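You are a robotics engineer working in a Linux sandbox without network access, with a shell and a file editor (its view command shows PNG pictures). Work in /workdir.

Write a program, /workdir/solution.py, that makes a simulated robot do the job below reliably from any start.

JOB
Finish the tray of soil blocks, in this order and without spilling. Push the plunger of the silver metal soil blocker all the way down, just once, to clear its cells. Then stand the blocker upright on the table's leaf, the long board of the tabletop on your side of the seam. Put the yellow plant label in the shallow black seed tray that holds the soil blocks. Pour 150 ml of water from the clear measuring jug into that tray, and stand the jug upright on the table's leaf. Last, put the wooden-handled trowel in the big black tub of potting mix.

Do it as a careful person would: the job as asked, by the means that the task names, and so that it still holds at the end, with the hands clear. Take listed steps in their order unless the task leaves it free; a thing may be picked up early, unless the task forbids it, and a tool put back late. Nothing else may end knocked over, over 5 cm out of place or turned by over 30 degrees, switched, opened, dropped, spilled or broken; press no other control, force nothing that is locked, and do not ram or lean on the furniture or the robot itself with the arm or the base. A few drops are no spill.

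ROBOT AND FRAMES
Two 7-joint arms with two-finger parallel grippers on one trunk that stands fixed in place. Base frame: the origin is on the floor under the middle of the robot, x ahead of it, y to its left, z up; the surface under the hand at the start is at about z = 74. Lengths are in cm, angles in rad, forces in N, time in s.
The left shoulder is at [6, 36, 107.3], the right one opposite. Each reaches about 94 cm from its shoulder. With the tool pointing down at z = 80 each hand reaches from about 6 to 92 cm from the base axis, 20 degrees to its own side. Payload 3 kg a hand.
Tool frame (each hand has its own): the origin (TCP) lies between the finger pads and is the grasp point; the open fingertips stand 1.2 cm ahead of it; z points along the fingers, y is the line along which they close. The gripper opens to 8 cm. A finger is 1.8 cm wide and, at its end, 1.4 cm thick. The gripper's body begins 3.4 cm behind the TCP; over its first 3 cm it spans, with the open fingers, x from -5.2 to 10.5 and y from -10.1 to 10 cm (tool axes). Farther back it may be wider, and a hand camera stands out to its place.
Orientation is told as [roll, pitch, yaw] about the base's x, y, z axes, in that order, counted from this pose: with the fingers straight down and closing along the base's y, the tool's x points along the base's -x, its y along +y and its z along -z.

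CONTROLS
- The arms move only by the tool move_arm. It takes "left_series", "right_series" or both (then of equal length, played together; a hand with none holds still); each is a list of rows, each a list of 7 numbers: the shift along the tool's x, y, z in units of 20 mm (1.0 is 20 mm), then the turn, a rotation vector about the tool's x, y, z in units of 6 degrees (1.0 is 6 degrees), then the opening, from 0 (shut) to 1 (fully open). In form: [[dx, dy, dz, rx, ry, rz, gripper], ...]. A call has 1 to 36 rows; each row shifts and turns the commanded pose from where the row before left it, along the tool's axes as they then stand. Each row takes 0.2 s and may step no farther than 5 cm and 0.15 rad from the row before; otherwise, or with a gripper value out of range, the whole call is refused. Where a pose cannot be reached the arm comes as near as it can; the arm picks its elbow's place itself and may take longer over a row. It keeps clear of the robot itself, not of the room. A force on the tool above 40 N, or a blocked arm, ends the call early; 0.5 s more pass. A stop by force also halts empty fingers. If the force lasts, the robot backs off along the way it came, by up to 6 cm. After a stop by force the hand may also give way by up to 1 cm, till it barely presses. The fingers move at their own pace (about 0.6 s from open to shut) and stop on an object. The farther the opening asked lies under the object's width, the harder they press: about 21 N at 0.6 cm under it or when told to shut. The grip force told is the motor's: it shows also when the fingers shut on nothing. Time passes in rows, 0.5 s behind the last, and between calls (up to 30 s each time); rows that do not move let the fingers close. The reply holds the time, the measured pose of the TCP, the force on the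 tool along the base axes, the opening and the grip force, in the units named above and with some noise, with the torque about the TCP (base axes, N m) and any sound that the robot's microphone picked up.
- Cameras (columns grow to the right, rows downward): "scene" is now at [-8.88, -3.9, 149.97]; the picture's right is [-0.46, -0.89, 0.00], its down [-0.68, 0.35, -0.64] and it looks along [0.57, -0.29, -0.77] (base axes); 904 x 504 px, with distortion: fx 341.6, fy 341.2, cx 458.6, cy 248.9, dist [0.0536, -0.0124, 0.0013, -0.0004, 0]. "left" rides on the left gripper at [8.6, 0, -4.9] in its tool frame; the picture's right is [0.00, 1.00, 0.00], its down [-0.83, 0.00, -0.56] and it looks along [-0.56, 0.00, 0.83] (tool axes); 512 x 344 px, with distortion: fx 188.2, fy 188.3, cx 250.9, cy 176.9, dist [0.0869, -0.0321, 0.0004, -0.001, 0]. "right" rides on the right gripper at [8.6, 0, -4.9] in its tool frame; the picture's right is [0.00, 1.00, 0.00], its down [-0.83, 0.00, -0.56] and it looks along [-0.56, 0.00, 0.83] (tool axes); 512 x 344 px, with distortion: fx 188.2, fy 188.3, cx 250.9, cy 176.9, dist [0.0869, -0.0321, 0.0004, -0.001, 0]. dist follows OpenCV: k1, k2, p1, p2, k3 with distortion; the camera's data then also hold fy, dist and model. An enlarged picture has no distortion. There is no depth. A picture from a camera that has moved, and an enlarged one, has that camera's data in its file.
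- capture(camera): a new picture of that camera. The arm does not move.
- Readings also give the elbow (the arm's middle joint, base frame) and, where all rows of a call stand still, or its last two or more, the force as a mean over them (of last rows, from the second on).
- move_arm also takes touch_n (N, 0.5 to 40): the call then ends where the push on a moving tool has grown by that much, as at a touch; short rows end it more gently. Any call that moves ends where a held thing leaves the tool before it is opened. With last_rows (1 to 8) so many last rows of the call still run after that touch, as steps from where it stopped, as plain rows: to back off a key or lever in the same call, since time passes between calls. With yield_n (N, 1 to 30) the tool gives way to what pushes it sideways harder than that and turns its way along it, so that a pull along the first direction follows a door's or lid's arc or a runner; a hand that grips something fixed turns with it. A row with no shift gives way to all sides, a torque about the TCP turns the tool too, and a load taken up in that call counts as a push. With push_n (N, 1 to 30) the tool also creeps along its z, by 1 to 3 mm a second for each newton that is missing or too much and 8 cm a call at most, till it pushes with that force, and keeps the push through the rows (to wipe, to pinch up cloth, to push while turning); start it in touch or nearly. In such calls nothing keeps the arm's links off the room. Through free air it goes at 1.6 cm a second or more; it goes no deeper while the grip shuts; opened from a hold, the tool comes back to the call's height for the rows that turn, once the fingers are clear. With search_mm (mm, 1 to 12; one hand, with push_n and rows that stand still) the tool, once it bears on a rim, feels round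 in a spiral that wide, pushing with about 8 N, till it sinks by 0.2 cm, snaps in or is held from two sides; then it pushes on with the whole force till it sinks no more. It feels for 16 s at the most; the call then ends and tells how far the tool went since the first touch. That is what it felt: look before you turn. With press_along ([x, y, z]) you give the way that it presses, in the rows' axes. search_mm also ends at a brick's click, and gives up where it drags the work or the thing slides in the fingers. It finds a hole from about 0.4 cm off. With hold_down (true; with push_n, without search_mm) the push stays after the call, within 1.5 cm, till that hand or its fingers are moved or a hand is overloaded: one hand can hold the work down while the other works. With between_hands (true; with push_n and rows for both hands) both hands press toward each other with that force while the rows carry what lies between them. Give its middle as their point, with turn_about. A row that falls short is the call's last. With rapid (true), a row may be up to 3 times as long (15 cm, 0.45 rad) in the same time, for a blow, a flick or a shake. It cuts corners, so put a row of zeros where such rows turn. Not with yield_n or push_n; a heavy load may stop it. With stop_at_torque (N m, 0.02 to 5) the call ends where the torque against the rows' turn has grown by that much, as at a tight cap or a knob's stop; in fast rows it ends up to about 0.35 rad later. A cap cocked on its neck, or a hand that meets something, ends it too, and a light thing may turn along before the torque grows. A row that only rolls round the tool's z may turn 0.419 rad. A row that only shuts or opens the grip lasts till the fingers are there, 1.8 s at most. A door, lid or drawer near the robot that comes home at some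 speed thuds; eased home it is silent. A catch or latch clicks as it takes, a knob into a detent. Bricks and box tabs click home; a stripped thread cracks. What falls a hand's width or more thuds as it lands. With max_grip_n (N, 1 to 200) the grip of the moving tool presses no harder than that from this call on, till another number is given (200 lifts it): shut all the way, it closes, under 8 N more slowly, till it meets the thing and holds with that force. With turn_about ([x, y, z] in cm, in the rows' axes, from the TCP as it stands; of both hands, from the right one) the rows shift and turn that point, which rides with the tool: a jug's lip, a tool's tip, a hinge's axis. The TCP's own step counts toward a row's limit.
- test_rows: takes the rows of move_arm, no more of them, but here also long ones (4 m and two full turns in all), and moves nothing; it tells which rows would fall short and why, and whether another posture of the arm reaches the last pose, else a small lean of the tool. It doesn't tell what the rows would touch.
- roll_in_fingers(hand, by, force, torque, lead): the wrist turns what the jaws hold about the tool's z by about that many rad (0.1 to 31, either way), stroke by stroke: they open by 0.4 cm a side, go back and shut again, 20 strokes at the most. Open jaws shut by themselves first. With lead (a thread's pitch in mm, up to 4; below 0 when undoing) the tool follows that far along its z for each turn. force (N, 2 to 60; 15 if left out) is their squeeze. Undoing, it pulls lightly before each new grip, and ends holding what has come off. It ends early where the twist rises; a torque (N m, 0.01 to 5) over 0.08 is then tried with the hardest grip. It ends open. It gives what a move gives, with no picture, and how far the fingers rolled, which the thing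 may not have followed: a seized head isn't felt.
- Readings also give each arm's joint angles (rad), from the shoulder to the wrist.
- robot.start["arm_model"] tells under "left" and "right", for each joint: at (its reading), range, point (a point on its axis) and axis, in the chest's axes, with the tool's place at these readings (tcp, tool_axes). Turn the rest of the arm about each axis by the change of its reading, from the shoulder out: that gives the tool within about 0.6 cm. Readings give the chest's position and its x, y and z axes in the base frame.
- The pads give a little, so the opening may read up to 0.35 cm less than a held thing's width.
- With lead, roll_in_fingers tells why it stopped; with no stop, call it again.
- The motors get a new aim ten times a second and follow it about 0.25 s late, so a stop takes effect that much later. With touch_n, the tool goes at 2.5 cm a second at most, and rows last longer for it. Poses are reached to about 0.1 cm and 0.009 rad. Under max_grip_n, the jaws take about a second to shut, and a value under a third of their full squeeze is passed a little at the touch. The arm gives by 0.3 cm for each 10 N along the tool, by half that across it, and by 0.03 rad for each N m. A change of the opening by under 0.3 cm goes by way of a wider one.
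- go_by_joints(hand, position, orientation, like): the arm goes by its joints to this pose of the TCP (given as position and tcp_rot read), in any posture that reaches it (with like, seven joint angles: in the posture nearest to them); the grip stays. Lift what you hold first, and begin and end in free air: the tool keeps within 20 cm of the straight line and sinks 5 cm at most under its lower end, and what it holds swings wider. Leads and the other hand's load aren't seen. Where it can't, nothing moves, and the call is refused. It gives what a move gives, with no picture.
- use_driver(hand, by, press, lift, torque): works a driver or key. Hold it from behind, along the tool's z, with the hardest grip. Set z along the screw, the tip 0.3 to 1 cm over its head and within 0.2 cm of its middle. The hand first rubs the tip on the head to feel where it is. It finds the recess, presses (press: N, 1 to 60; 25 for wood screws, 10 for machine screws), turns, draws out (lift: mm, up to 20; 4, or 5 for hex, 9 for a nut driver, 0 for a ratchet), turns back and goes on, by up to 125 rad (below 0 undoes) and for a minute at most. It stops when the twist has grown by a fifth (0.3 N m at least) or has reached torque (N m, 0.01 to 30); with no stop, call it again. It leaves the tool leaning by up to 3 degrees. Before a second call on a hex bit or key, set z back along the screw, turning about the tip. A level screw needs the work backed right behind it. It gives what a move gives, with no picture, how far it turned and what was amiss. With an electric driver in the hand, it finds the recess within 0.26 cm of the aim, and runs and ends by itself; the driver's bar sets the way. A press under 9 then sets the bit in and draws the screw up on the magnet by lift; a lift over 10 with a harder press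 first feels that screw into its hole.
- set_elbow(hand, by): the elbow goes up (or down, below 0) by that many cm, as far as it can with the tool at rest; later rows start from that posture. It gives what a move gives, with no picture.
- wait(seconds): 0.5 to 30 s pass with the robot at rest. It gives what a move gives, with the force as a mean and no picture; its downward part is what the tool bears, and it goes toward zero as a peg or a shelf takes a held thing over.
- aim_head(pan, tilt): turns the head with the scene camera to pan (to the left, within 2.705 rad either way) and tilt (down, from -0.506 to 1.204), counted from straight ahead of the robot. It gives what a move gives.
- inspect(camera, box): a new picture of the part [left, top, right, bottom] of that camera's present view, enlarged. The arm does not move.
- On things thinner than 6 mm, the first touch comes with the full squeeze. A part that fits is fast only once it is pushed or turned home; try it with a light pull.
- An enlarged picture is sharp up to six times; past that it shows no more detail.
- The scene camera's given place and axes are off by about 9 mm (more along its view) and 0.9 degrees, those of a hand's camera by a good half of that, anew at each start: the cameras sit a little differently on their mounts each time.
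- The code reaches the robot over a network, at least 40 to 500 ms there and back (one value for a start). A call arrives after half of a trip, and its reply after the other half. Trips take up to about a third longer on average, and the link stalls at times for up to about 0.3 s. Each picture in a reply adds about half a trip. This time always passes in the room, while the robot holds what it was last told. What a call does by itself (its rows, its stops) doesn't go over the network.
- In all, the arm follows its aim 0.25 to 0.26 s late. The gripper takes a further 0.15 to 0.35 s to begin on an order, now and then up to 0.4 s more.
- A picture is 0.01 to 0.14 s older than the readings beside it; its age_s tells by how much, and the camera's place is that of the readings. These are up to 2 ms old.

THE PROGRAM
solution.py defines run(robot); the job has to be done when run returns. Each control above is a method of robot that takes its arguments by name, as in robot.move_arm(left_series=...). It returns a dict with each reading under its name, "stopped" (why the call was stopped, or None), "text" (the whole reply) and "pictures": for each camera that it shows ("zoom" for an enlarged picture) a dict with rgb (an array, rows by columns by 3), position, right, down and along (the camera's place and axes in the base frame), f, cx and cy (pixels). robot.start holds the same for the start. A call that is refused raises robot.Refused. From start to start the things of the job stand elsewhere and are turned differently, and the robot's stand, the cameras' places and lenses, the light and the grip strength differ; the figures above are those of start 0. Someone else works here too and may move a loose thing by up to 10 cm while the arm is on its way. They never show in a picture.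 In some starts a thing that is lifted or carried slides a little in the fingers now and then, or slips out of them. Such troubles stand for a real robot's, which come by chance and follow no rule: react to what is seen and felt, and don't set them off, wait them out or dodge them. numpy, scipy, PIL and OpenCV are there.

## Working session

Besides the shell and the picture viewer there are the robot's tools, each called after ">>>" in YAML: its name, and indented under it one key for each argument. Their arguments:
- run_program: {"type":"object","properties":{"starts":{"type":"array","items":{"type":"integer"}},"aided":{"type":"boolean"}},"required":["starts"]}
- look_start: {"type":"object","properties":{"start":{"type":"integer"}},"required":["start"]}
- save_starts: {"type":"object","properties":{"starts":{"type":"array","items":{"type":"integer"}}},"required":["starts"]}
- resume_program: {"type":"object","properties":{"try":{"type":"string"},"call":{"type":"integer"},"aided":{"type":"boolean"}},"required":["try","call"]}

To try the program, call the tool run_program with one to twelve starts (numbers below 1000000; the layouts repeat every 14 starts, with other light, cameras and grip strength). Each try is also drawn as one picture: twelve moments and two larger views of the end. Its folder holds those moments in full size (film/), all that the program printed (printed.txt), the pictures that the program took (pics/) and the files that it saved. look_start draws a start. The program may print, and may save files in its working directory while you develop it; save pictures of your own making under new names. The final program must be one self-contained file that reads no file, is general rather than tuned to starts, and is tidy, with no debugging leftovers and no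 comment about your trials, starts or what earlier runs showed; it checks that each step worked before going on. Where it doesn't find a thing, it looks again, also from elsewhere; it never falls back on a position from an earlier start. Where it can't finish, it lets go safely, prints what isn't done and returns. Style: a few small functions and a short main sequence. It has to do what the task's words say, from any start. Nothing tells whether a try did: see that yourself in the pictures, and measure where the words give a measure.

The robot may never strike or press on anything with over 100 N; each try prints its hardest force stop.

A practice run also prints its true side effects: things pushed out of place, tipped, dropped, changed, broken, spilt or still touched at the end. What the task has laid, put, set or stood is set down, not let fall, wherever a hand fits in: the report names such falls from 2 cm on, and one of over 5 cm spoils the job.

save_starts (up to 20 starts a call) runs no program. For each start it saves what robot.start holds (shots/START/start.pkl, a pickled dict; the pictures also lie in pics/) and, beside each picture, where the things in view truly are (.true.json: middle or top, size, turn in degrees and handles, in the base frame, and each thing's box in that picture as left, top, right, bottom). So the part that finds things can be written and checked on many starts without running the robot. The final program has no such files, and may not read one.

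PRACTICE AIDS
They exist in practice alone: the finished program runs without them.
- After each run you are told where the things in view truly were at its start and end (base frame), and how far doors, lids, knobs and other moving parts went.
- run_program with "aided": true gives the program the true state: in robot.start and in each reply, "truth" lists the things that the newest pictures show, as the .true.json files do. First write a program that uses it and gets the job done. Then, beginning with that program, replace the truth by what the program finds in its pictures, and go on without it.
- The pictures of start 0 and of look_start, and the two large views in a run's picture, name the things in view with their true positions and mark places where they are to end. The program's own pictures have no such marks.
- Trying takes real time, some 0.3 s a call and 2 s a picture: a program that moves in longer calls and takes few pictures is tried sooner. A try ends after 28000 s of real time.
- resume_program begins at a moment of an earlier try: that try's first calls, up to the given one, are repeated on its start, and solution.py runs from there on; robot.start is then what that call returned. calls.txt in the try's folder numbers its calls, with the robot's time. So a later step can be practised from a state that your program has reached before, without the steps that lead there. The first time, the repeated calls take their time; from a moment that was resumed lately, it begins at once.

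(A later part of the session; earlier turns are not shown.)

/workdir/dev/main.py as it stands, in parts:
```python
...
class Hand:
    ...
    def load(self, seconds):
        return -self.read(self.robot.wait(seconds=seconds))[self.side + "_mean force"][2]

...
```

>>> run_program:
  starts: [126,137]
  aided: true

```text
start 126: the program ran to its end; ended at 664 s after 179 calls; force stops 0; side effects: none; picture: runs/021_start126/film.png
truly, at the start (base frame, cm): soil blocker plunger middle [69.4, 1.8, 85.1], slid to -0.0 (shut 0.0, open 5.3); soil blocker middle [69.3, 1.8, 83.2], turned -180.0 degrees; table leaf top [35.0, 20.0, 74.0], turned 180.0 degrees; plant label middle [27.6, 17.9, 74.1], turned -97.0 degrees; seed tray middle [81.3, 1.0, 77.2], turned 176.0 degrees; measuring jug middle [35.0, -6.6, 81.2], turned -108.0 degrees; garden trowel middle [33.1, -34.7, 74.6], turned -90.0 degrees; mixing tub middle [79.9, -34.5, 81.8], turned 178.0 degrees
truly, at the end (base frame, cm): soil blocker plunger middle [37.0, 63.6, 84.7], slid to -0.0 (shut 0.0, open 5.3); soil blocker middle [37.0, 63.6, 82.7], turned 179.0 degrees; table leaf top [35.0, 20.0, 74.0], turned 180.0 degrees; plant label middle [68.4, 6.6, 74.5], turned -94.0 degrees; seed tray middle [81.4, 1.0, 77.2], turned 176.0 degrees; measuring jug middle [37.9, 33.4, 81.2], turned -1.0 degrees; garden trowel middle [70.6, -34.2, 82.9], turned -92.0 degrees; mixing tub middle [79.9, -34.5, 81.8], turned 178.0 degrees
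truly, parts that move: soil blocker plunger slides from 0 (shut) to 53 (open) mm: -0 at the start, -0 to 53 on the way, -0 at the end
All done.

start 137: the program ran to its end; ended at 640 s after 209 calls; force stops 0; side effects: none; picture: runs/021_start137/film.png
truly, at the start (base frame, cm): soil blocker plunger middle [69.4, 21.8, 85.1], slid to -0.0 (shut 0.0, open 5.3); soil blocker middle [69.3, 21.8, 83.2], turned -180.0 degrees; table leaf top [35.0, 40.0, 74.0], turned 180.0 degrees; plant label middle [22.7, 23.3, 74.1], turned 72.0 degrees; seed tray middle [81.3, 21.0, 77.2], turned 176.0 degrees; measuring jug middle [26.5, 1.2, 81.2], turned 121.0 degrees; garden trowel middle [33.1, -14.7, 74.6], turned -90.0 degrees; mixing tub middle [79.9, -14.5, 81.8], turned 178.0 degrees
truly, at the end (base frame, cm): soil blocker plunger middle [35.7, 83.5, 84.7], slid to -0.0 (shut 0.0, open 5.3); soil blocker middle [35.7, 83.5, 82.7], turned -180.0 degrees; table leaf top [35.0, 40.0, 74.0], turned 180.0 degrees; seed tray middle [81.4, 21.0, 77.2], turned 176.0 degrees; measuring jug middle [37.4, 53.2, 81.2], turned -3.0 degrees; garden trowel middle [70.5, -14.4, 82.9], turned -92.0 degrees; mixing tub middle [79.9, -14.5, 81.8], turned 178.0 degrees
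truly, parts that move: soil blocker plunger slides from 0 (shut) to 53 (open) mm: -0 at the start, -0 to 53 on the way, -0 at the end
lay_label: the label is no longer under the fingers
All done.
```

```bash
cd /workdir; ./sp 021_start137 "STEP lay_label" "STEP lay_trowel" 170; ./sp 021_start126 "STEP lay_label" "STEP lay_trowel" 170 | grep -E "FIT|TRUE plant|CHOSE|LACK"
```

```text
STEP lay_label
  #43 move l 107.6 [48.01 52.09 120.27] [-0.00 -0.00 0.00] [-0.8 0.8 0.1] gap 4.79 0.1 q [-0.6 -0.4 0.2 2.1 0.1 1.4 -0.4] 
  #44 go_b l 108.8 [47.96 52.02 120.03] [-0.00 -0.00 0.00] [-0.5 -0.4 -0.1] gap 4.79 0.0 q [-0.5 -0.4 0.1 2.1 0.0 1.4 -0.4] 
FIT where/find_afresh label [23.5  21.94 74.   -1.88] q 0.71 err [ 0.8  -1.36  0.14] 0.9s
  #47 right hand would fall short: row 6 7 8 9 10 (row 6: the arm would meet the other arm; short by 0.9 cm and 0.01 rad; another posture of the arm reaches the last pose
  #48 right hand would fall short: row 6 7 8 9 10 (row 6: the arm would meet the other arm; short by 0.5 cm and 0.0 rad; another posture of the arm reaches the last pose)
  #49 right hand would fall short: row 6 7 8 9 10 (row 6: the arm would meet the other arm; short by 0.9 cm and 0.01 rad; another posture of the arm reaches the last pose
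  #50 right hand would fall short: row 6 7 8 9 10 (row 6: the arm would meet the other arm; short by 0.5 cm and 0.0 rad; another posture of the arm reaches the last pose)
CHOSE label 36 right turn 2.54 lean 0.60 [23.5  21.94 84.9   0.    0.6   0.66] [35.5  21.94 74.4   0.    0.6   0.66] r [60 60 65] tw [-1.4 -1.2] 0.0s
  #52 move r 120.4 [23.53 22.06 91.17] [0.0 0.60 0.65] [-0.7 0.9 1.0] gap 6.0 0.0 q [1.0 0.7 0.2 1.5 0.2 1.5 0.5] 
  #53 move r 121.7 [23.48 21.87 85.03] [0.0 0.60 0.65] [0.2 0.1 -0.4] gap 6.0 0.0 q [1.0 0.8 0.2 1.5 0.2 1.4 0.5] 
FIT see/approach label [22.75 23.3  74.   -1.88] q 0.78 err [ 0.05 -0.    0.14] 0.2s
  #55 right hand would fall short: row 3 4 5 6 7 8 (row 3: the arm would meet the other arm; short by 0.2 cm and 0.12 rad; another posture of the arm reaches the last pos
  #56 right hand would fall short: row 3 4 5 6 7 (row 3: the arm would meet the other arm; short by 0.4 cm and 0.15 rad; another posture of the arm reaches the last pose)
  #57 right hand would fall short: row 3 4 5 6 7 8 9 10 (row 3: the arm would meet the other arm; short by 0.1 cm and 0.29 rad; another posture of the arm reaches the las
  #58 right hand would fall short: row 3 4 5 6 7 (row 3: the arm would meet the other arm; short by 0.4 cm and 0.15 rad; another posture of the arm reaches the last pose)
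CHOSE label 36 right turn 2.54 lean 0.60 [22.75 23.3  84.9   0.    0.6   0.66] [34.75 23.3  74.4   0.    0.6   0.66] r [61 61 65] tw [-1.4 -1.2] 0.0s
  #60 move r 124.1 [22.74 23.23 84.94] [-0.00 0.60 0.65] [0.3 0.4 -0.3] gap 6.0 0.1 q [1.0 0.8 0.2 1.4 0.2 1.4 0.5] 
  #61 move r 131.5 [22.86 23.52 75.51] [0.0 0.60 0.65] [0.5 0.6 -0.1] gap 6.0 0.0 q [1.1 1.0 0.2 1.4 0.2 1.3 0.5] stopped in row 34 (right hand): the force on the tool ch
      TRUE plant label [29.5 22.1 74.1] 75.0 0
FIT check_unmoved/slide_label_out label [21.25 22.36 74.   -1.88] q 0.01 err [-8.25  0.26 -2.86] 0.1s
TROUBLE Trouble('the label is no longer under the fingers')
  #63 move r 139.8 [52.76 -42.74 118.41] [0.00 0.08 0.08] [0.3 -0.1 -0.6] gap 6.0 0.1 q [0.3 -0.2 -0.4 2.0 -0.1 1.4 -0.1] 
  #64 move r 141.5 [48.0 -52.24 119.85] [0.00 0.0 0.0] [1.3 0.1 0.5] gap 6.0 0.0 q [0.2 -0.4 -0.5 2.1 -0.2 1.4 -0.2] 
  #65 go_b r 142.4 [48.03 -51.99 120.01] [0.0 0.0 0.00] [0.1 -0.7 0.1] gap 6.0 0.2 q [0.2 -0.4 -0.5 2.1 -0.2 1.4 -0.2] 
FIT where/find_afresh label [30.34 20.77 74.   -1.83] q 0.68 err [ 0.84 -1.33  0.36] 0.9s
  #68 right hand would fall short: row 8 (row 8: the arm would meet the other arm; short by 8.1 cm and 0.0 rad; another posture of the arm reaches the last pose)
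  #69 right hand would fall short: row 8 (row 8: the arm would meet the other arm; short by 8.1 cm and 0.0 rad; another posture of the arm reaches the last pose)
CHOSE label 36 right turn 3.14 lean 0.60 [30.34 20.77 84.9   0.    0.6   1.32] [42.34 20.77 74.4   0.    0.6   1.32] r [61 61 67] tw [-0.6 -0.5] 0.0s
  #71 move r 153.3 [30.43 20.88 87.96] [0.00 0.60 1.31] [-0.1 -0.5 0.3] gap 6.0 0.1 q [1.1 0.8 0.1 1.3 -0.1 1.6 -0.1] 
  #72 move r 154.2 [30.33 20.89 84.87] [0.0 0.6 1.31] [-0.3 0.3 -0.1] gap 6.0 0.1 q [1.1 0.9 0.1 1.3 -0.1 1.6 -0.1] 
FIT see/approach label [29.69 22.31 74.   -1.83] q 0.73 err [0.19 0.21 0.36] 0.2s
  #74 right hand would fall short: row 5 6 7 (row 5: the arm would meet the other arm; short by 8.3 cm and 0.0 rad; another posture of the arm reaches the last pose)
  #75 right hand would fall short: row 5 6 7 (row 5: the arm would meet the other arm; short by 8.3 cm and 0.0 rad; another posture of the arm reaches the last pose)
  #76 left hand would fall short: row 4 5 6 7 8 (row 4: the arm would meet the other arm; short by 10.4 cm and 0.59 rad; no clear posture reaches the last pose from here)
  #77 right hand would fall short: row 3 (row 3: the arm is stretched; short by 2.4 cm and 0.0 rad; no clear posture reaches the last pose from here; it does with the too
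  #78 left hand would fall short: row 4 5 6 7 8 (row 4: the arm would meet the other arm; short by 8.1 cm and 0.22 rad; another posture of the arm reaches the last pose)
CHOSE label 36 right turn -0.60 lean 0.60 [29.69 22.31 84.9   0.    0.6  -2.43] [41.69 30.31 74.4   0.    0.6  -2.43] r [62 62 75] tw [1.9 2.0] 0.0s
  #80 move r 163.8 [29.88 22.1 84.85] [-0.00 0.60 -2.42] [0.0 0.2 0.4] gap 6.0 0.0 q [1.1 0.5 0.0 2.1 -1.5 0.2 -1.3] 
FIT see/approach label [29.45 22.22 74.   -1.83] q 0.77 err [-0.05  0.12  0.36] 0.2s
  #82 right hand would fall short: row 6 7 8 (row 6: the arm would meet the other arm; short by 9.4 cm and 0.0 rad; another posture of the arm reaches the last pose)
  #83 right hand would fall short: row 6 7 8 (row 6: the arm would meet the other arm; short by 9.4 cm and 0.0 rad; another posture of the arm reaches the last pose)
  #84 left hand would fall short: row 5 6 7 8 (row 5: the arm would meet the other arm; short by 8.6 cm and 0.0 rad; no clear posture reaches the last pose from here; it 
  #85 right hand would fall short: row 9 (row 9: the arm is stretched; short by 2.2 cm and 0.0 rad; no clear posture reaches the last pose from here; it does with the too
  #86 left hand would fall short: row 6 7 8 (row 6: the arm would meet the other arm; short by 6.8 cm and 0.0 rad; another posture of the arm reaches the last pose)
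  #87 left hand would fall short: row 6 7 8 (row 6: the arm would meet the other arm; short by 6.8 cm and 0.0 rad; another posture of the arm reaches the last pose)
CHOSE label 36 right turn -0.60 lean 0.60 [29.45 22.22 84.9   0.    0.6  -2.43] [41.45 30.22 74.4   0.    0.6  -2.43] r [62 62 75] tw [1.9 2.0] 0.0s
  #89 move r 166.5 [29.52 22.15 84.84] [0.0 0.6 -2.42] [-0.6 0.3 -0.3] gap 6.0 0.1 q [1.1 0.5 0.0 2.1 -1.5 0.2 -1.3] 
  #90 move r 172.4 [29.34 22.78 78.2] [-0.00 0.61 -2.43] [0.0 -0.2 0.4] gap 6.0 0.1 q [1.1 0.7 0.0 1.9 -1.8 0.2 -1.0] the right forearm leant on something up to 55 N | ha
      TRUE measuring jug [26.5 1.5 81.3] 120.0 1
FIT check_unmoved/slide_label_out label [29.5  22.22 74.   -1.83] q 0.77 err [0.   0.12 0.36] 0.1s
  #92 move r 175.1 [29.41 22.85 78.22] [-0.00 0.61 -2.42] [-0.09 0.05 0.09] gap 0.02 25.1 q [1.1 0.7 0.0 1.9 -1.8 0.2 -1.0] the right forearm leant on something up to 11 
  #93 move r 176.5 [30.54 24.21 78.66] [-0.02 0.62 -2.43] [-0.6 -1.5 -0.3] gap 0.02 25.6 q [1.1 0.7 0.0 1.9 -1.7 0.2 -1.1] the right forearm leant on something up to 46 N
      TRUE measuring jug [26.7 2.1 81.6] 118.0 6
  #94 move r 178.8 [30.52 24.11 78.62] [-0.01 0.62 -2.43] [-0.03 0.12 0.18] gap 5.98 0.1 q [1.1 0.7 0.0 1.9 -1.7 0.2 -1.1] the right forearm leant on something up to 10 N
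  #95 move r 181.3 [41.56 30.12 84.41] [-0.00 0.59 -2.42] [-0.1 -0.2 0.1] gap 5.98 0.0 q [0.9 0.8 0.2 1.6 -1.2 0.3 -1.8] the right forearm leant on something up to 5 N | 
      TRUE measuring jug [26.2 1.3 81.2] 119.0 0
  #96 move r 189.2 [54.71 -43.21 118.3] [0.00 0.08 0.57] [-0.7 -0.2 -0.5] gap 5.98 0.0 q [0.0 -0.2 -0.1 2.0 -0.1 1.4 -0.7] hardest press of base trunk or arm so far: 54 N
  #97 move r 191.1 [47.8 -51.91 119.82] [0.00 0.0 0.00] [-0.6 -0.8 0.1] gap 5.98 0.1 q [-0.1 -0.4 -0.2 2.1 -0.1 1.4 -0.3] hardest press of base trunk or arm so far: 54 N 
  #98 go_b r 192.5 [48.02 -52.02 119.98] [0.0 0.00 0.0] [0.6 0.0 1.1] gap 5.98 0.1 q [0.2 -0.4 -0.5 2.1 -0.2 1.4 -0.2] hardest press of base trunk or arm so far: 54 N | 
FIT where/find_afresh label [30.34 20.77 74.   -1.83] q 0.68 err [ 0.84 -1.33  0.36] 0.9s
  #101 move l 198.0 [53.7 21.37 109.86] [-0.00 0.00 -0.08] [0.5 0.0 -0.1] gap 4.79 0.0 q [-0.2 -0.2 0.5 2.2 0.1 1.1 0.1] hardest press of base trunk or arm so far: 54 N |
FIT see/look_into tray [80.75 20.99 74.   -0.07] q 0.49 err [-0.55 -0.01  0.25] 0.4s
CHOSE label 16 left turn 0.00 lean 0.00 [30.98 23.18 84.7   0.    0.   -1.83] [67.71 20.84 74.7   0.    0.   -1.64] r [28 28 28 28 41 46 54 57 63 63] tw [-0.6 -0.6] 0.0s
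  #104 move l 204.3 [31.11 23.44 84.72] [0.00 0.00 -1.82] [-0.5 -0.4 1.3] gap 4.79 0.1 q [-0.4 -0.4 1.2 3.0 0.9 0.5 -2.0] hardest press of base trunk or arm so far: 54 N 
FIT see/approach label [29.59 22.31 74.   -1.83] q 0.77 err [0.09 0.21 0.36] 0.2s
CHOSE label 16 left turn 0.00 lean 0.00 [30.23 24.73 84.7   0.    0.   -1.83] [67.71 20.84 74.7   0.    0.   -1.64] r [26 26 26 26 41 46 54 57 63 63] tw [-0.6 -0.6] 0.0s
  #107 move l 206.1 [30.24 24.68 84.63] [-0.00 0.0 -1.83] [-0.1 -0.5 1.4] gap 4.79 0.1 q [-0.5 -0.6 1.3 3.0 1.2 0.6 -2.2] hardest press of base trunk or arm so far: 54 N 
  #108 move l 213.5 [30.1 24.59 75.26] [-0.00 0.0 -1.83] [-1.2 -0.6 1.0] gap 4.79 0.1 q [-1.3 -0.6 2.2 2.9 1.7 0.5 -2.6] hardest press of base trunk or arm so far: 54 N |
FIT check_unmoved/pick label [29.64 22.17 74.   -1.83] q 0.75 err [0.14 0.07 0.36] 0.1s
  #110 move l 215.8 [30.1 24.58 75.26] [-0.00 0.0 -1.83] [0.09 -0.06 0.08] gap 1.7 33.8 q [-1.3 -0.6 2.2 2.9 1.7 0.5 -2.6] hardest press of base trunk or arm so far: 54 N
  #111 move l 217.5 [30.28 24.81 77.73] [0.00 0.00 -1.82] [-0.8 -0.2 -0.6] gap 1.7 34.0 q [-1.2 -0.5 2.0 2.9 1.6 0.4 -2.5] hardest press of base trunk or arm so far: 54 N
      TRUE plant label [29.6 22.3 76.6] 76.0 0
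  #112 move l 220.2 [30.39 24.72 92.13] [0.0 0.0 -1.82] [-0.2 -0.2 -0.4] gap 1.7 33.9 q [-0.4 -1.1 1.1 3.0 1.1 1.1 -2.1] hardest press of base trunk or arm so far: 54 N |
      TRUE plant label [29.7 22.2 91.0] 76.0 0
CHOSE label 17 left turn 0.00 lean 0.00 [40.47 40.   92.    0.   -0.65 -1.57] [40.47 40.   92.    0.   -0.65 -1.57] r [34] tw [-0.9 -0.9] 0.0s
  #114 move l 223.5 [40.28 40.17 91.94] [-0.00 -0.65 -1.56] [0.2 -0.1 -0.2] gap 1.7 34.0 q [-1.2 -0.2 0.8 2.7 0.9 1.1 -2.6] hardest press of base trunk or arm so far: 54 
      TRUE plant label [40.3 37.4 92.6] 90.0 37
  #115 move r 231.6 [40.14 29.92 104.31] [-0.00 -0.65 1.57] [-1.0 -0.2 0.7] gap 4.82 0.0 q [0.9 0.4 0.2 1.8 0.6 0.4 -1.0] hardest press of base trunk or arm so far: 54 N 
  #116 move r 232.7 [40.31 30.02 98.48] [-0.00 -0.65 1.57] [0.1 -0.4 -0.5] gap 4.82 0.0 q [0.9 0.5 0.2 1.8 0.7 0.3 -1.1] hardest press of base trunk or arm so far: 54 N |
  #117 move r 235.3 [40.21 34.89 94.32] [-0.00 -0.65 1.57] [-0.4 0.2 0.3] gap 4.82 0.0 q [1.0 0.7 0.2 1.6 0.6 0.3 -1.0] hardest press of base trunk or arm so far: 54 N | 
  #118 move r 237.4 [40.32 34.91 94.35] [-0.00 -0.65 1.58] [1.24 0.14 0.29] gap 1.74 33.1 q [1.0 0.7 0.2 1.6 0.6 0.3 -1.0] hardest press of base trunk or arm so far: 54 N
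  #119 move l 239.1 [40.3 40.12 91.91] [0.0 -0.65 -1.56] [-0.14 -0.19 -0.22] gap 3.16 0.2 q [-1.2 -0.2 0.8 2.7 0.9 1.1 -2.6] hardest press of base trunk or arm so far: 54
  #120 move l 240.6 [40.36 39.35 90.97] [-0.00 -0.65 -1.56] [-0.3 -0.1 0.4] gap 3.16 0.0 q [-1.2 -0.2 0.8 2.7 0.9 1.1 -2.6] hardest press of base trunk or arm so far: 54 
  #121 move l 242.5 [40.33 39.35 90.97] [-0.00 -0.65 -1.56] [-1.18 -0.05 0.01] gap 1.67 33.9 q [-1.2 -0.2 0.8 2.7 0.9 1.1 -2.6] hardest press of base trunk or arm so far:
  #122 move r 244.4 [40.28 34.92 94.33] [0.00 -0.65 1.57] [0.52 0.2 -0.05] gap 4.84 0.1 q [1.0 0.7 0.2 1.6 0.6 0.3 -1.0] hardest press of base trunk or arm so far: 54 N |
  #123 move r 245.8 [40.46 29.98 98.43] [0.0 -0.65 1.57] [0.5 0.5 -0.1] gap 4.84 0.1 q [0.9 0.5 0.2 1.8 0.6 0.3 -1.1] hardest press of base trunk or arm so far: 54 N | 
  #124 move r 253.7 [49.15 -50.44 119.74] [0.0 -0.02 0.04] [-0.7 0.9 -0.7] gap 4.84 0.1 q [0.2 -0.4 -0.5 2.1 -0.2 1.4 -0.2] hardest press of base trunk or arm so far: 54 
  #125 move r 254.8 [47.63 -52.06 120.04] [0.0 -0.01 -0.00] [0.8 0.4 -0.4] gap 4.84 0.1 q [0.2 -0.4 -0.5 2.1 -0.2 1.4 -0.2] hardest press of base trunk or arm so far: 54 
  #126 go_b r 255.7 [47.99 -51.97 119.96] [-0.00 -0.00 -0.00] [0.3 0.5 0.4] gap 4.84 0.0 q [0.2 -0.4 -0.5 2.1 -0.2 1.4 -0.2] hardest press of base trunk or arm so far: 54
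CHOSE label 4 left turn 0.00 lean 0.00 [44.76 22.34 88.2   0.    0.   -1.64] [67.71 20.84 74.7   0.    0.   -1.64] r [41 46 54 57 63 63] tw [-0.5 -0.6] 0.0s
  #128 move l 262.4 [67.61 20.76 78.68] [-0.00 0.0 -1.64] [-0.2 -0.4 0.1] gap 1.67 34.0 q [-2.1 -1.0 2.3 1.8 0.9 0.9 -1.9] hardest press of base trunk or arm so far: 54 N
      TRUE plant label [67.4 18.2 78.7] 86.0 1
  #129 move l 265.6 [67.7 20.78 75.69] [-0.00 0.0 -1.63] [0.1 0.6 0.4] gap 1.67 34.4 q [-2.2 -1.0 2.3 1.8 1.0 0.8 -2.0] hardest press of base trunk or arm so far: 54 N | 
      TRUE plant label [67.5 18.3 75.8] 86.0 1
  #130 move l 267.4 [67.62 20.78 75.7] [-0.00 0.0 -1.63] [-0.02 -0.17 0.27] gap 4.76 0.1 q [-2.2 -1.0 2.3 1.8 1.0 0.8 -2.0] hardest press of base trunk or arm so far: 54 
      TRUE plant label [67.4 18.3 74.5] 86.0 0
  #131 move l 269.4 [67.61 20.74 85.67] [-0.00 0.0 -1.63] [0.4 0.9 -0.4] gap 4.76 0.1 q [-2.1 -0.9 2.2 1.8 0.9 0.9 -1.9] hardest press of base trunk or arm so far: 54 N |
FIT see/put label [67.48 18.57 74.5  -1.65] q 0.76 err [ 0.08  0.27 -0.71] 0.2s
STEP water_tray
  #133 move l 274.8 [48.07 52.08 119.88] [0.0 0.0 0.00] [0.1 -0.3 -0.2] gap 4.76 0.1 q [-1.7 -0.7 0.9 2.1 0.6 1.6 -0.9] hardest press of base trunk or arm so far: 54 N | 
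  #134 go_b l 277.6 [48.01 52.01 120.01] [0.0 0.0 0.00] [0.5 -0.2 -0.4] gap 4.76 0.0 q [-0.5 -0.4 0.1 2.1 0.0 1.4 -0.4] hardest press of base trunk or arm so far: 54 N | 
FIT where/find_afresh jug [27.72 -1.17 74.    2.08] q 0.51 err [ 0.69 -0.99  0.09] 7.4s
CHOSE jug 8 left turn -1.57 lean 0.00 [23.83  5.82 95.9   0.    0.    0.51] [70.74 25.01 97.1   1.22  0.   -0.89] r [35 35 35 35 70 70 68 67 65] tw [2.3 0.1] 0.0s
  #138 move l 292.7 [23.77 5.89 95.91] [0.00 -0.00 0.50] [-0.5 -0.1 0.8] gap 7.96 0.0 q [0.0 -0.8 1.1 2.8 0.8 1.0 0.9] hardest press of base trunk or arm so far: 54 N | 
FIT see/approach jug [26.78 -0.09 74.    2.09] q 0.51 err [-0.24  0.09  0.51] 1.2s
CHOSE jug 8 left turn -1.57 lean 0.00 [22.84  6.87 95.9   0.    0.    0.51] [70.74 25.01 97.1   1.22  0.   -0.89] r [33 33 33 33 70 70 68 67 65] tw [2.3 0.1] 0.0s
  #141 move l 295.2 [22.69 6.78 95.83] [0.0 -0.00 0.51] [0.2 0.1 -0.2] gap 7.96 0.0 q [0.1 -0.9 1.1 2.8 0.9 1.0 0.9] hardest press of base trunk or arm so far: 54 N | 
  #142 move l 302.8 [22.71 6.79 85.27] [0.00 -0.00 0.51] [-0.1 1.1 -0.4] gap 7.96 0.1 q [-0.2 -0.6 1.5 2.8 1.1 0.6 0.8] hardest press of base trunk or arm so far: 54 N | 
FIT check_unmoved/pick jug [26.92 -0.05 74.    2.09] q 0.45 err [-0.1   0.14  0.51] 0.1s
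  #144 move l 305.3 [22.75 6.8 85.37] [-0.00 -0.00 0.51] [0.41 0.88 0.62] gap 4.84 32.9 q [-0.2 -0.6 1.5 2.8 1.1 0.6 0.8] hardest press of base trunk or arm so far: 54 N 
      TRUE measuring jug [26.0 1.5 81.3] 118.0 0
  #145 move l 307.6 [22.84 6.92 88.72] [0.00 0.00 0.51] [0.1 -0.1 -4.8] gap 4.82 31.5 q [-0.1 -0.7 1.3 2.8 1.0 0.8 0.9] hardest press of base trunk or arm so far: 54 N | 
      TRUE measuring jug [25.8 1.6 84.3] 116.0 2
  #146 move l 310.6 [22.73 6.88 106.5] [-0.00 -0.00 0.51] [-0.2 -0.3 -5.6] gap 4.82 31.2 q [0.1 -1.0 0.8 2.7 0.7 1.3 1.0] hardest press of base trunk or arm so far: 54 N 
      TRUE measuring jug [25.8 1.6 102.1] 117.0 2
CHOSE jug 2 left turn -1.57 lean 0.00 [ 76.27  29.52 107.93   0.38   0.    -0.89] [70.74 25.01 97.1   1.22  0.   -0.89] r [70 70 68 67 65] tw [-0.0 0.1] 0.0s
  #148 move l 318.7 [66.85 18.36 107.64] [0.30 -0.00 -0.60] [-0.4 0.1 -6.1] gap 4.82 31.5 q [-0.5 0.4 1.0 1.8 -0.7 1.2 0.1] hardest press of base trunk or arm so far: 54 
      TRUE measuring jug [64.4 14.7 101.6] 52.0 20
  #149 move l 321.2 [76.3 29.48 107.89] [0.38 0.0 -0.88] [-0.1 -0.3 -5.4] gap 4.82 31.9 q [-0.6 0.5 0.9 1.6 -0.8 1.1 -0.3] hardest press of base trunk or arm so far: 54 N
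      TRUE measuring jug [73.3 26.9 101.5] 36.0 25
FIT see/pour tray [81.41 21.08 74.   -0.07] q 0.43 err [ 0.01  0.08 -0.05] 0.3s
CHOSE jug 2 left turn -1.57 lean 0.00 [ 76.97  29.64 107.93   0.38   0.    -0.89] [71.42 25.15 97.1   1.22  0.   -0.89] r [71 71 69 68 66] tw [-0.0 0.1] 0.0s
  #152 move l 325.7 [75.25 28.1 97.57] [0.77 0.00 -0.89] [-0.8 0.2 -5.6] gap 4.82 31.4 q [-0.4 0.5 0.7 1.9 -1.4 0.8 0.3] hardest press of base trunk or arm so far: 54 N |
      TRUE measuring jug [74.3 27.3 90.2] 34.0 46
LACK 150.0 tilt 44.7 full 4.99
  #156 move l 399.1 [74.79 27.84 96.64] [0.83 0.00 -0.89] [-0.3 0.6 -4.3] gap 4.76 31.6 q [-0.4 0.5 0.6 1.9 -1.5 0.8 0.4] hardest press of base trunk or arm so far: 54 N 
      TRUE measuring jug [74.1 27.3 89.2] 34.0 50
LACK 146.9 tilt 47.7 full 4.99
  #159 move l 410.7 [74.32 27.58 95.83] [0.89 0.00 -0.89] [-0.4 -0.8 -5.1] gap 4.76 31.8 q [-0.3 0.5 0.6 1.9 -1.6 0.9 0.5] hardest press of base trunk or arm so far: 54 N
      TRUE measuring jug [74.0 27.4 88.3] 34.0 53
LACK 152.0 tilt 51.2 full 4.99
  #162 move l 422.4 [73.97 27.24 94.84] [0.94 0.00 -0.89] [-0.8 0.4 -5.3] gap 4.79 31.5 q [-0.3 0.5 0.6 1.9 -1.7 0.9 0.5] hardest press of base trunk or arm so far: 54 N 
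      TRUE measuring jug [74.0 27.2 87.3] 33.0 56
LACK 153.1 tilt 54.0 full 4.99
  #165 move l 434.0 [73.57 26.91 94.98] [0.99 -0.00 -0.89] [-0.3 0.7 -5.0] gap 4.77 31.5 q [-0.3 0.5 0.6 2.0 -1.7 0.9 0.6] hardest press of base trunk or arm so far: 54 N
      TRUE measuring jug [73.9 27.1 87.5] 33.0 59
LACK 113.3 tilt 56.8 full 4.99
  #168 move l 445.7 [73.09 26.49 95.39] [1.05 -0.00 -0.89] [-0.5 0.8 -5.1] gap 4.77 31.5 q [-0.2 0.5 0.6 2.0 -1.8 1.0 0.6] hardest press of base trunk or arm so far: 54 N
      TRUE measuring jug [73.8 27.0 87.9] 33.0 63
LACK 48.1 tilt 60.4 full 4.99
  #171 move l 457.2 [72.7 26.24 95.81] [1.07 0.00 -0.89] [-0.6 0.2 -4.6] gap 4.77 31.1 q [-0.2 0.5 0.6 2.0 -1.8 1.0 0.7] hardest press of base trunk or arm so far: 54 N |
      TRUE measuring jug [73.4 26.9 88.4] 32.0 64
LACK 16.5 tilt 61.3 full 4.99
  #174 move l 488.4 [72.72 26.27 95.8] [1.09 0.0 -0.89] [-0.2 -0.3 -4.0] gap 4.77 31.4 q [-0.2 0.5 0.6 2.0 -1.8 1.0 0.7] hardest press of base trunk or arm so far: 54 N |
LACK -4.9 tilt 62.6 full 4.99
  #177 move l 523.5 [76.98 29.68 107.91] [0.38 -0.00 -0.89] [0.3 0.6 -3.5] gap 4.77 31.4 q [-0.5 0.5 0.9 1.6 -0.8 1.1 -0.3] hardest press of base trunk or arm so far: 54 
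      TRUE measuring jug [73.9 27.2 101.5] 36.0 24
LACK -2.9 tilt 22.0 full 4.99
CHOSE jug 20 left turn -1.57 lean 0.00 [ 43.44  53.51 106.4    0.     0.    -1.57] [43.44 53.51 85.4   0.    0.   -1.57] r [41 41 41] tw [-1.2 -1.2] 0.0s
  #180 move l 562.3 [43.25 53.27 93.0] [0.0 -0.00 -1.56] [-1.0 0.5 -2.7] gap 4.77 31.4 q [-1.2 -0.2 0.8 2.7 0.3 0.7 -2.2] hardest press of base trunk or arm so far: 54 N 
      TRUE measuring jug [37.2 53.2 88.6] -3.0 2
  #181 move l 563.2 [43.15 53.37 91.46] [0.0 -0.00 -1.56] [-0.4 -0.1 -3.6] gap 4.77 31.5 q [-1.3 -0.2 0.9 2.7 0.3 0.6 -2.2] hardest press of base trunk or arm so far: 54 
      TRUE measuring jug [37.1 53.3 87.0] -3.0 2
  #182 move l 568.0 [43.31 53.39 85.87] [-0.00 -0.00 -1.56] [-0.1 0.6 -4.6] gap 4.77 31.1 q [-1.3 0.1 0.9 2.7 -0.1 0.4 -1.9] hardest press of base trunk or arm so far: 54
      TRUE measuring jug [37.2 53.3 81.5] -3.0 2
  #183 move l 569.9 [43.22 53.35 85.89] [-0.00 -0.00 -1.56] [0.09 -0.14 -0.28] gap 7.98 0.1 q [-1.3 0.1 0.9 2.7 -0.1 0.4 -1.9] hardest press of base trunk or arm so far: 
      TRUE measuring jug [37.4 53.2 81.2] -3.0 0
  #184 move l 571.8 [43.3 53.33 95.96] [-0.00 -0.00 -1.56] [0.3 0.8 -0.7] gap 7.98 0.0 q [-1.2 -0.3 0.8 2.6 0.3 0.8 -2.2] hardest press of base trunk or arm so far: 54 N 
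FIT see/put jug [35.87 53.57 74.   -0.04] q 0.47 err [0.17 0.28 0.47] 1.4s
STEP lay_trowel
FIT where/find_afresh label [28.47 17.48 74.    1.45] q 0.70 err [ 0.87 -0.42  0.36] 0.9s
CHOSE label 36 right turn 0.60 lean 0.60 [28.47 17.48 84.9   0.    0.6   2.05] [40.47 17.48 74.4   0.    0.6   2.05] r [58 58 63] tw [0.1 0.3] 0.0s
FIT see/approach label [27.62 17.67 74.    1.45] q 0.78 err [ 0.02 -0.23  0.36] 0.2s
CHOSE label 36 right turn 0.60 lean 0.60 [27.62 17.67 84.9   0.    0.6   2.05] [39.62 17.67 74.4   0.    0.6   2.05] r [57 57 63] tw [0.1 0.3] 0.0s
FIT check_unmoved/slide_label_out label [27.58 17.63 74.    1.45] q 0.73 err [-0.02 -0.27  0.36] 0.1s
      TRUE plant label [28.6 18.6 74.1] -86.0 0
      TRUE plant label [38.0 18.4 74.1] -87.0 0
      TRUE plant label [36.2 17.5 74.1] -88.0 0
FIT where/find_afresh label [37.23 17.06 74.    1.61] q 0.67 err [ 1.03 -0.44  0.22] 1.0s
FIT see/look_into tray [81.22  1.17 74.   -0.06] q 0.53 err [-0.08  0.17  0.3 ] 0.4s
CHOSE label 16 right turn 0.00 lean 0.00 [37.33 14.56 84.7   0.    0.    1.61] [68.37  4.01 74.7   0.    0.    1.51] r [59 59 59 59 57 61 67 69 74 74] tw [-0.2 0.2] 0.0s
FIT see/approach label [36.16 17.3  74.    1.61] q 0.77 err [-0.04 -0.2   0.22] 0.2s
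CHOSE label 16 right turn 0.00 lean 0.00 [36.25 14.8  84.7   0.    0.    1.61] [68.37  4.01 74.7   0.    0.    1.51] r [59 59 59 59 57 61 67 69 74 74] tw [-0.2 0.2] 0.0s
FIT check_unmoved/pick label [36.2  17.34 74.    1.61] q 0.76 err [ 0.   -0.16  0.22] 0.1s
      TRUE plant label [36.1 17.5 76.4] -88.0 0
      TRUE plant label [36.1 17.4 91.0] -88.0 0
CHOSE label 17 right turn 0.00 lean 0.00 [41.22 35.   92.    0.   -0.65  1.57] [41.22 35.   92.    0.   -0.65  1.57] r [79] tw [-0.3 -0.3] 0.0s
      TRUE plant label [41.2 37.8 92.9] -91.0 37
CHOSE label 4 right turn 0.00 lean 0.00 [45.42  5.49 88.2   0.    0.    1.51] [68.37  4.01 74.7   0.    0.    1.51] r [57 61 67 69 74 74] tw [-0.1 0.2] 0.0s
      TRUE plant label [66.9 6.9 78.8] -94.0 0
      TRUE plant label [68.5 6.7 78.7] -94.0 0
      TRUE plant label [68.3 6.6 75.8] -94.0 0
      TRUE plant label [68.4 6.6 74.5] -94.0 0
FIT see/put label [68.35  6.41 74.5   1.51] q 0.77 err [-0.05 -0.19  0.4 ] 0.2s
FIT where/find_afresh jug [36.58 -5.72 74.   -1.89] q 0.50 err [ 1.05 -0.74 -0.14] 6.9s
CHOSE jug 8 left turn -1.57 lean 0.00 [ 34.09 -13.32  95.9    0.     0.    -3.46] [71.2   5.18 97.1   1.22  0.   -0.89] r [56 56 56 56 75 75 74 73 72] tw [-1.6 0.3] 0.0s
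FIT see/approach jug [35.45 -5.2  74.   -1.9 ] q 0.54 err [-0.07 -0.22 -0.98] 1.3s
CHOSE jug 8 left turn -1.57 lean 0.00 [ 32.85 -12.77  95.9    0.     0.    -3.47] [71.2   5.18 97.1   1.22  0.   -0.89] r [55 55 55 55 75 75 74 73 72] tw [-1.6 0.3] 0.0s
FIT check_unmoved/pick jug [35.36 -5.25 74.   -1.9 ] q 0.39 err [-0.17 -0.27 -0.98] 0.1s
CHOSE jug 2 left turn -1.57 lean 0.00 [ 76.73   9.7  107.93   0.38   0.    -0.89] [71.2   5.18 97.1   1.22  0.   -0.89] r [75 75 74 73 72] tw [0.3 0.3] 0.0s
FIT see/pour tray [81.12  0.52 74.   -0.06] q 0.43 err [-0.28 -0.48  0.6 ] 0.4s
CHOSE jug 2 left turn -1.57 lean 0.00 [ 76.59   9.02 107.93   0.38   0.    -0.88] [71.09  4.47 97.1   1.22  0.   -0.88] r [75 75 74 73 72] tw [0.3 0.4] 0.0s
LACK 158.2 tilt 45.0 full 4.98
LACK 162.2 tilt 47.9 full 4.98
LACK 152.0 tilt 50.9 full 4.98
LACK 158.2 tilt 54.1 full 4.98
LACK 131.7 tilt 56.8 full 4.98
LACK 68.5 tilt 60.0 full 4.98
LACK 12.4 tilt 62.6 full 4.98
LACK 8.3 tilt 62.6 full 4.98
LACK 8.3 tilt 62.8 full 4.98
LACK -3.9 tilt 63.2 full 4.98
LACK 0.2 tilt 22.4 full 4.98
CHOSE jug 20 left turn -1.57 lean 0.00 [ 44.34  33.49 106.4    0.     0.    -1.58] [44.34 33.49 85.4   0.    0.   -1.58] r [38 38 38] tw [-0.7 -0.7] 0.0s
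FIT see/put jug [36.33 33.58 74.   -0.04] q 0.45 err [ 0.12  0.15 -1.39] 1.3s
```

View /workdir/runs/021_start137/film.png

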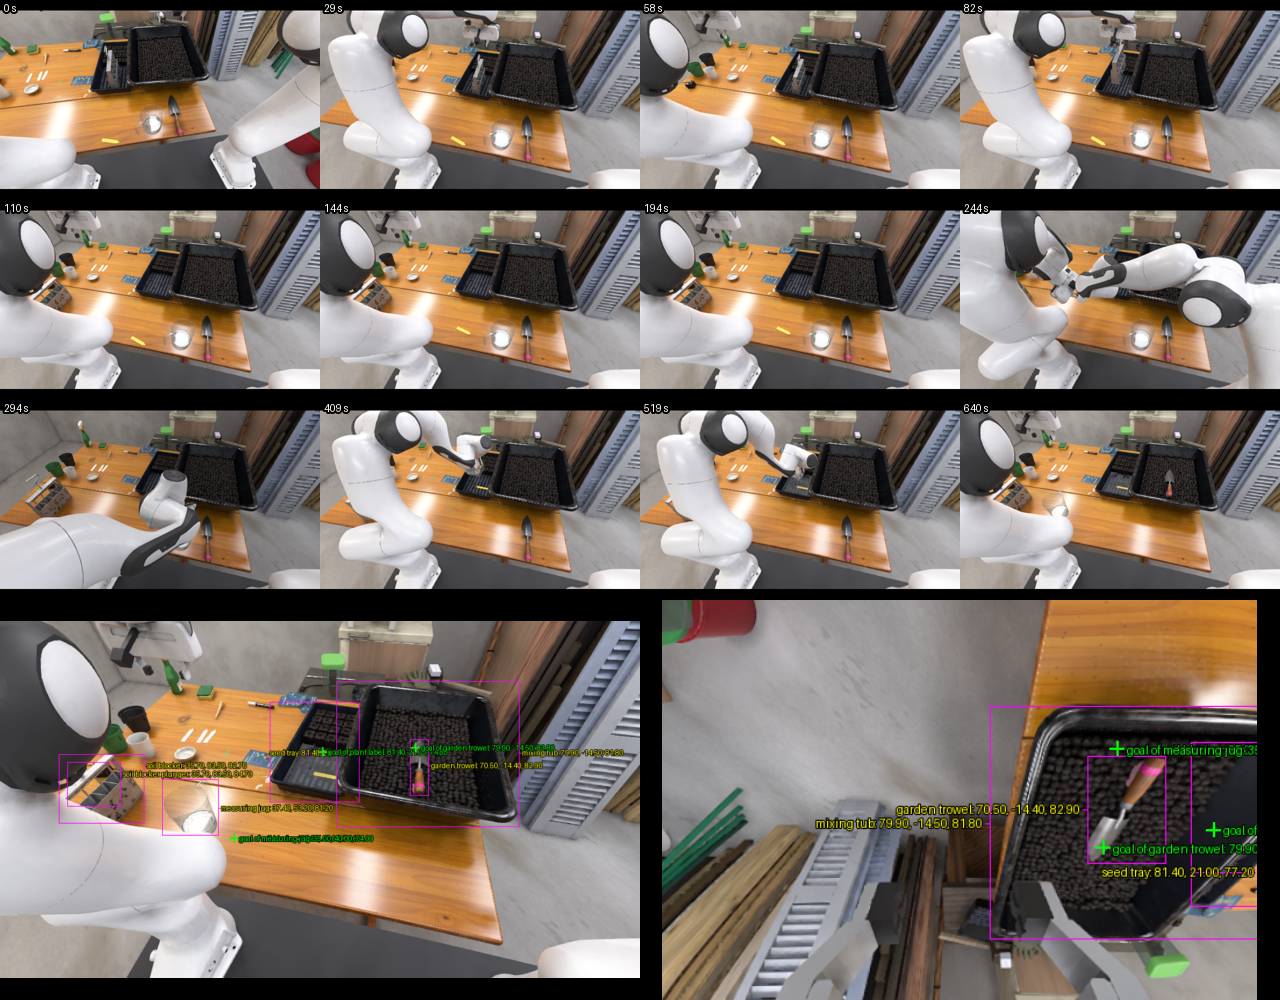

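```bash
cd /workdir; python3 - <<'E'
import pickle,glob,numpy as np
np.set_printoptions(precision=2,suppress=True,linewidth=200)
s=pickle.load(open(sorted(glob.glob('shots/*/start.pkl'))[0],'rb'))
m=s['arm_model']['right']
print(m.keys() if isinstance(m,dict) else type(m))
print(m)
E
grep -l "leant" runs/*/spy.txt; grep -h "leant" runs/01[4-9]*/spy.txt | cut -c1-220 | head -20; grep -h "#90 \|#93 " runs/021_start137/spy.txt
```

```text
dict_keys(['at', 'range', 'point', 'axis', 'slides', 'tcp', 'tool_axes'])
{'at': [0.09529, -0.36634, 0.07679, 2.1396, 0.0281, 1.36729, 0.16144], 'range': [[-2.86234, 2.86234], [-1.72788, 1.72788], [-2.86234, 2.86234], [0.10472, 3.03687], [-2.86234, 2.86234], [-0.57596, 3.12414], [-3.64774, 2.07694]], 'point': [[6.0, -36.0, 0.0], [6.0, -36.0, 0.0], [-5.27, -37.08, 29.5], [2.32, -35.72, 32.45], [41.04, -29.18, 32.77], [41.04, -29.18, 32.77], [49.73, -27.76, 22.07]], 'axis': [[0.0, 0.0, 1.0], [-0.0952, 0.9955, 0.0], [-0.3566, -0.0341, 0.9336], [-0.1662, 0.9857, -0.0275], [0.9667, 0.1573, -0.202], [-0.1607, 0.987, 0.0], [0.0001, 0.0, -1.0]], 'slides': [False, False, False, False, False, False, False], 'tcp': [49.73, -27.76, 12.07], 'tool_axes': [[-1.0, 0.0, -0.0001], [0.0, 1.0, 0.0], [0.0001, 0.0, -1.0]]}
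runs/021_start137/spy.txt
  #90 move r 172.4 [29.34, 22.78, 78.2] [-0.009, 0.614, -2.431] [0.0, -0.2, 0.4] gap 6.0 0.1 q [1.1, 0.7, 0.0, 1.9, -1.8, 0.2, -1.0] the right forearm leant on something, up to 55 N | hardest press of base, trunk or arm so far: 54 N | stops so far: 1 | stopped in
  #93 move r 176.5 [30.54, 24.21, 78.66] [-0.021, 0.623, -2.435] [-0.6, -1.5, -0.3] gap 0.02 25.6 q [1.1, 0.7, 0.0, 1.9, -1.7, 0.2, -1.1] the right forearm leant on something, up to 46 N | hardest press of base, trunk or arm so far: 54 N | stops so far: 2 | stopped in
```

```bash
cd /workdir; cat > dev/fk.py <<'E'
import pickle,glob,numpy as np
from scipy.spatial.transform import Rotation
np.set_printoptions(precision=1,suppress=True,linewidth=200)
S=pickle.load(open(sorted(glob.glob('shots/*/start.pkl'))[0],'rb'))
def fk(side,q):
    m=S['arm_model'][side]; P=np.array(m['point']+[m['tcp']],float); A=np.array(m['axis'],float)
    for i in range(7):
        R=Rotation.from_rotvec(A[i]*(q[i]-m['at'][i])); P[i+1:]=P[i]+R.apply(P[i+1:]-P[i]); 
        if i<6: A[i+1:]=R.apply(A[i+1:])
    return P+[0,0,107.3],A
if __name__=='__main__':
    for q in ([1.1,.7,0,1.9,-1.8,.2,-1],[1.1,1.0,0.2,1.4,0.2,1.3,0.5]):
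        P,A=fk('right',q); print(P[3:]); print(A[4:].round(2).tolist())
E
python3 dev/fk.py; ls runs/021_start137/pics runs/021_start137/film
```

```text
[[ 18.1 -12.2 126.2]
 [ 30.3  11.7  97.5]
 [ 30.3  11.7  97.5]
 [ 26.9  19.1  86.3]
 [ 31.1  23.   78.1]]
[[0.23, 0.46, -0.86], [-0.18, -0.85, -0.5], [0.42, 0.4, -0.82]]
[[ 18.6  -7.7 117.6]
 [ 26.5  23.8  95.4]
 [ 26.5  23.8  95.4]
 [ 23.6  27.1  82.3]
 [ 18.7  23.5  74.3]]
[[0.13, 0.68, -0.72], [-0.83, 0.47, 0.3], [-0.49, -0.36, -0.8]]
runs/021_start137/film:
00_0s.png
01_29s.png
02_58s.png
03_82s.png
04_110s.png
05_144s.png
06_194s.png
07_244s.png
08_294s.png
09_409s.png
10_519s.png
11_640s.png

runs/021_start137/pics:
000_left.json
000_left.png
000_right.json
000_right.png
000_scene.json
000_scene.png
006_left.json
006_left.png
007_right.json
007_right.png
009_scene.json
009_scene.png
013_left.json
013_left.png
020_left.json
020_left.png
032_scene.json
032_scene.png
036_left.json
036_left.png
041_left.json
041_left.png
054_left.json
054_left.png
059_scene.json
059_scene.png
068_right.json
068_right.png
077_right.json
077_right.png
083_scene.json
083_scene.png
090_right.json
090_right.png
099_right.json
099_right.png
110_right.json
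110_right.png
120_scene.json
120_scene.png
122_left.json
122_left.png
126_left.json
126_left.png
130_left.json
130_left.png
157_left.json
157_left.png
162_scene.json
162_scene.png
165_left.json
165_left.png
170_left.json
170_left.png
178_left.json
178_left.png
221_left.json
221_left.png
225_scene.json
225_scene.png
227_right.json
227_right.png
230_right.json
230_right.png
234_right.json
234_right.png
244_right.json
244_right.png
```

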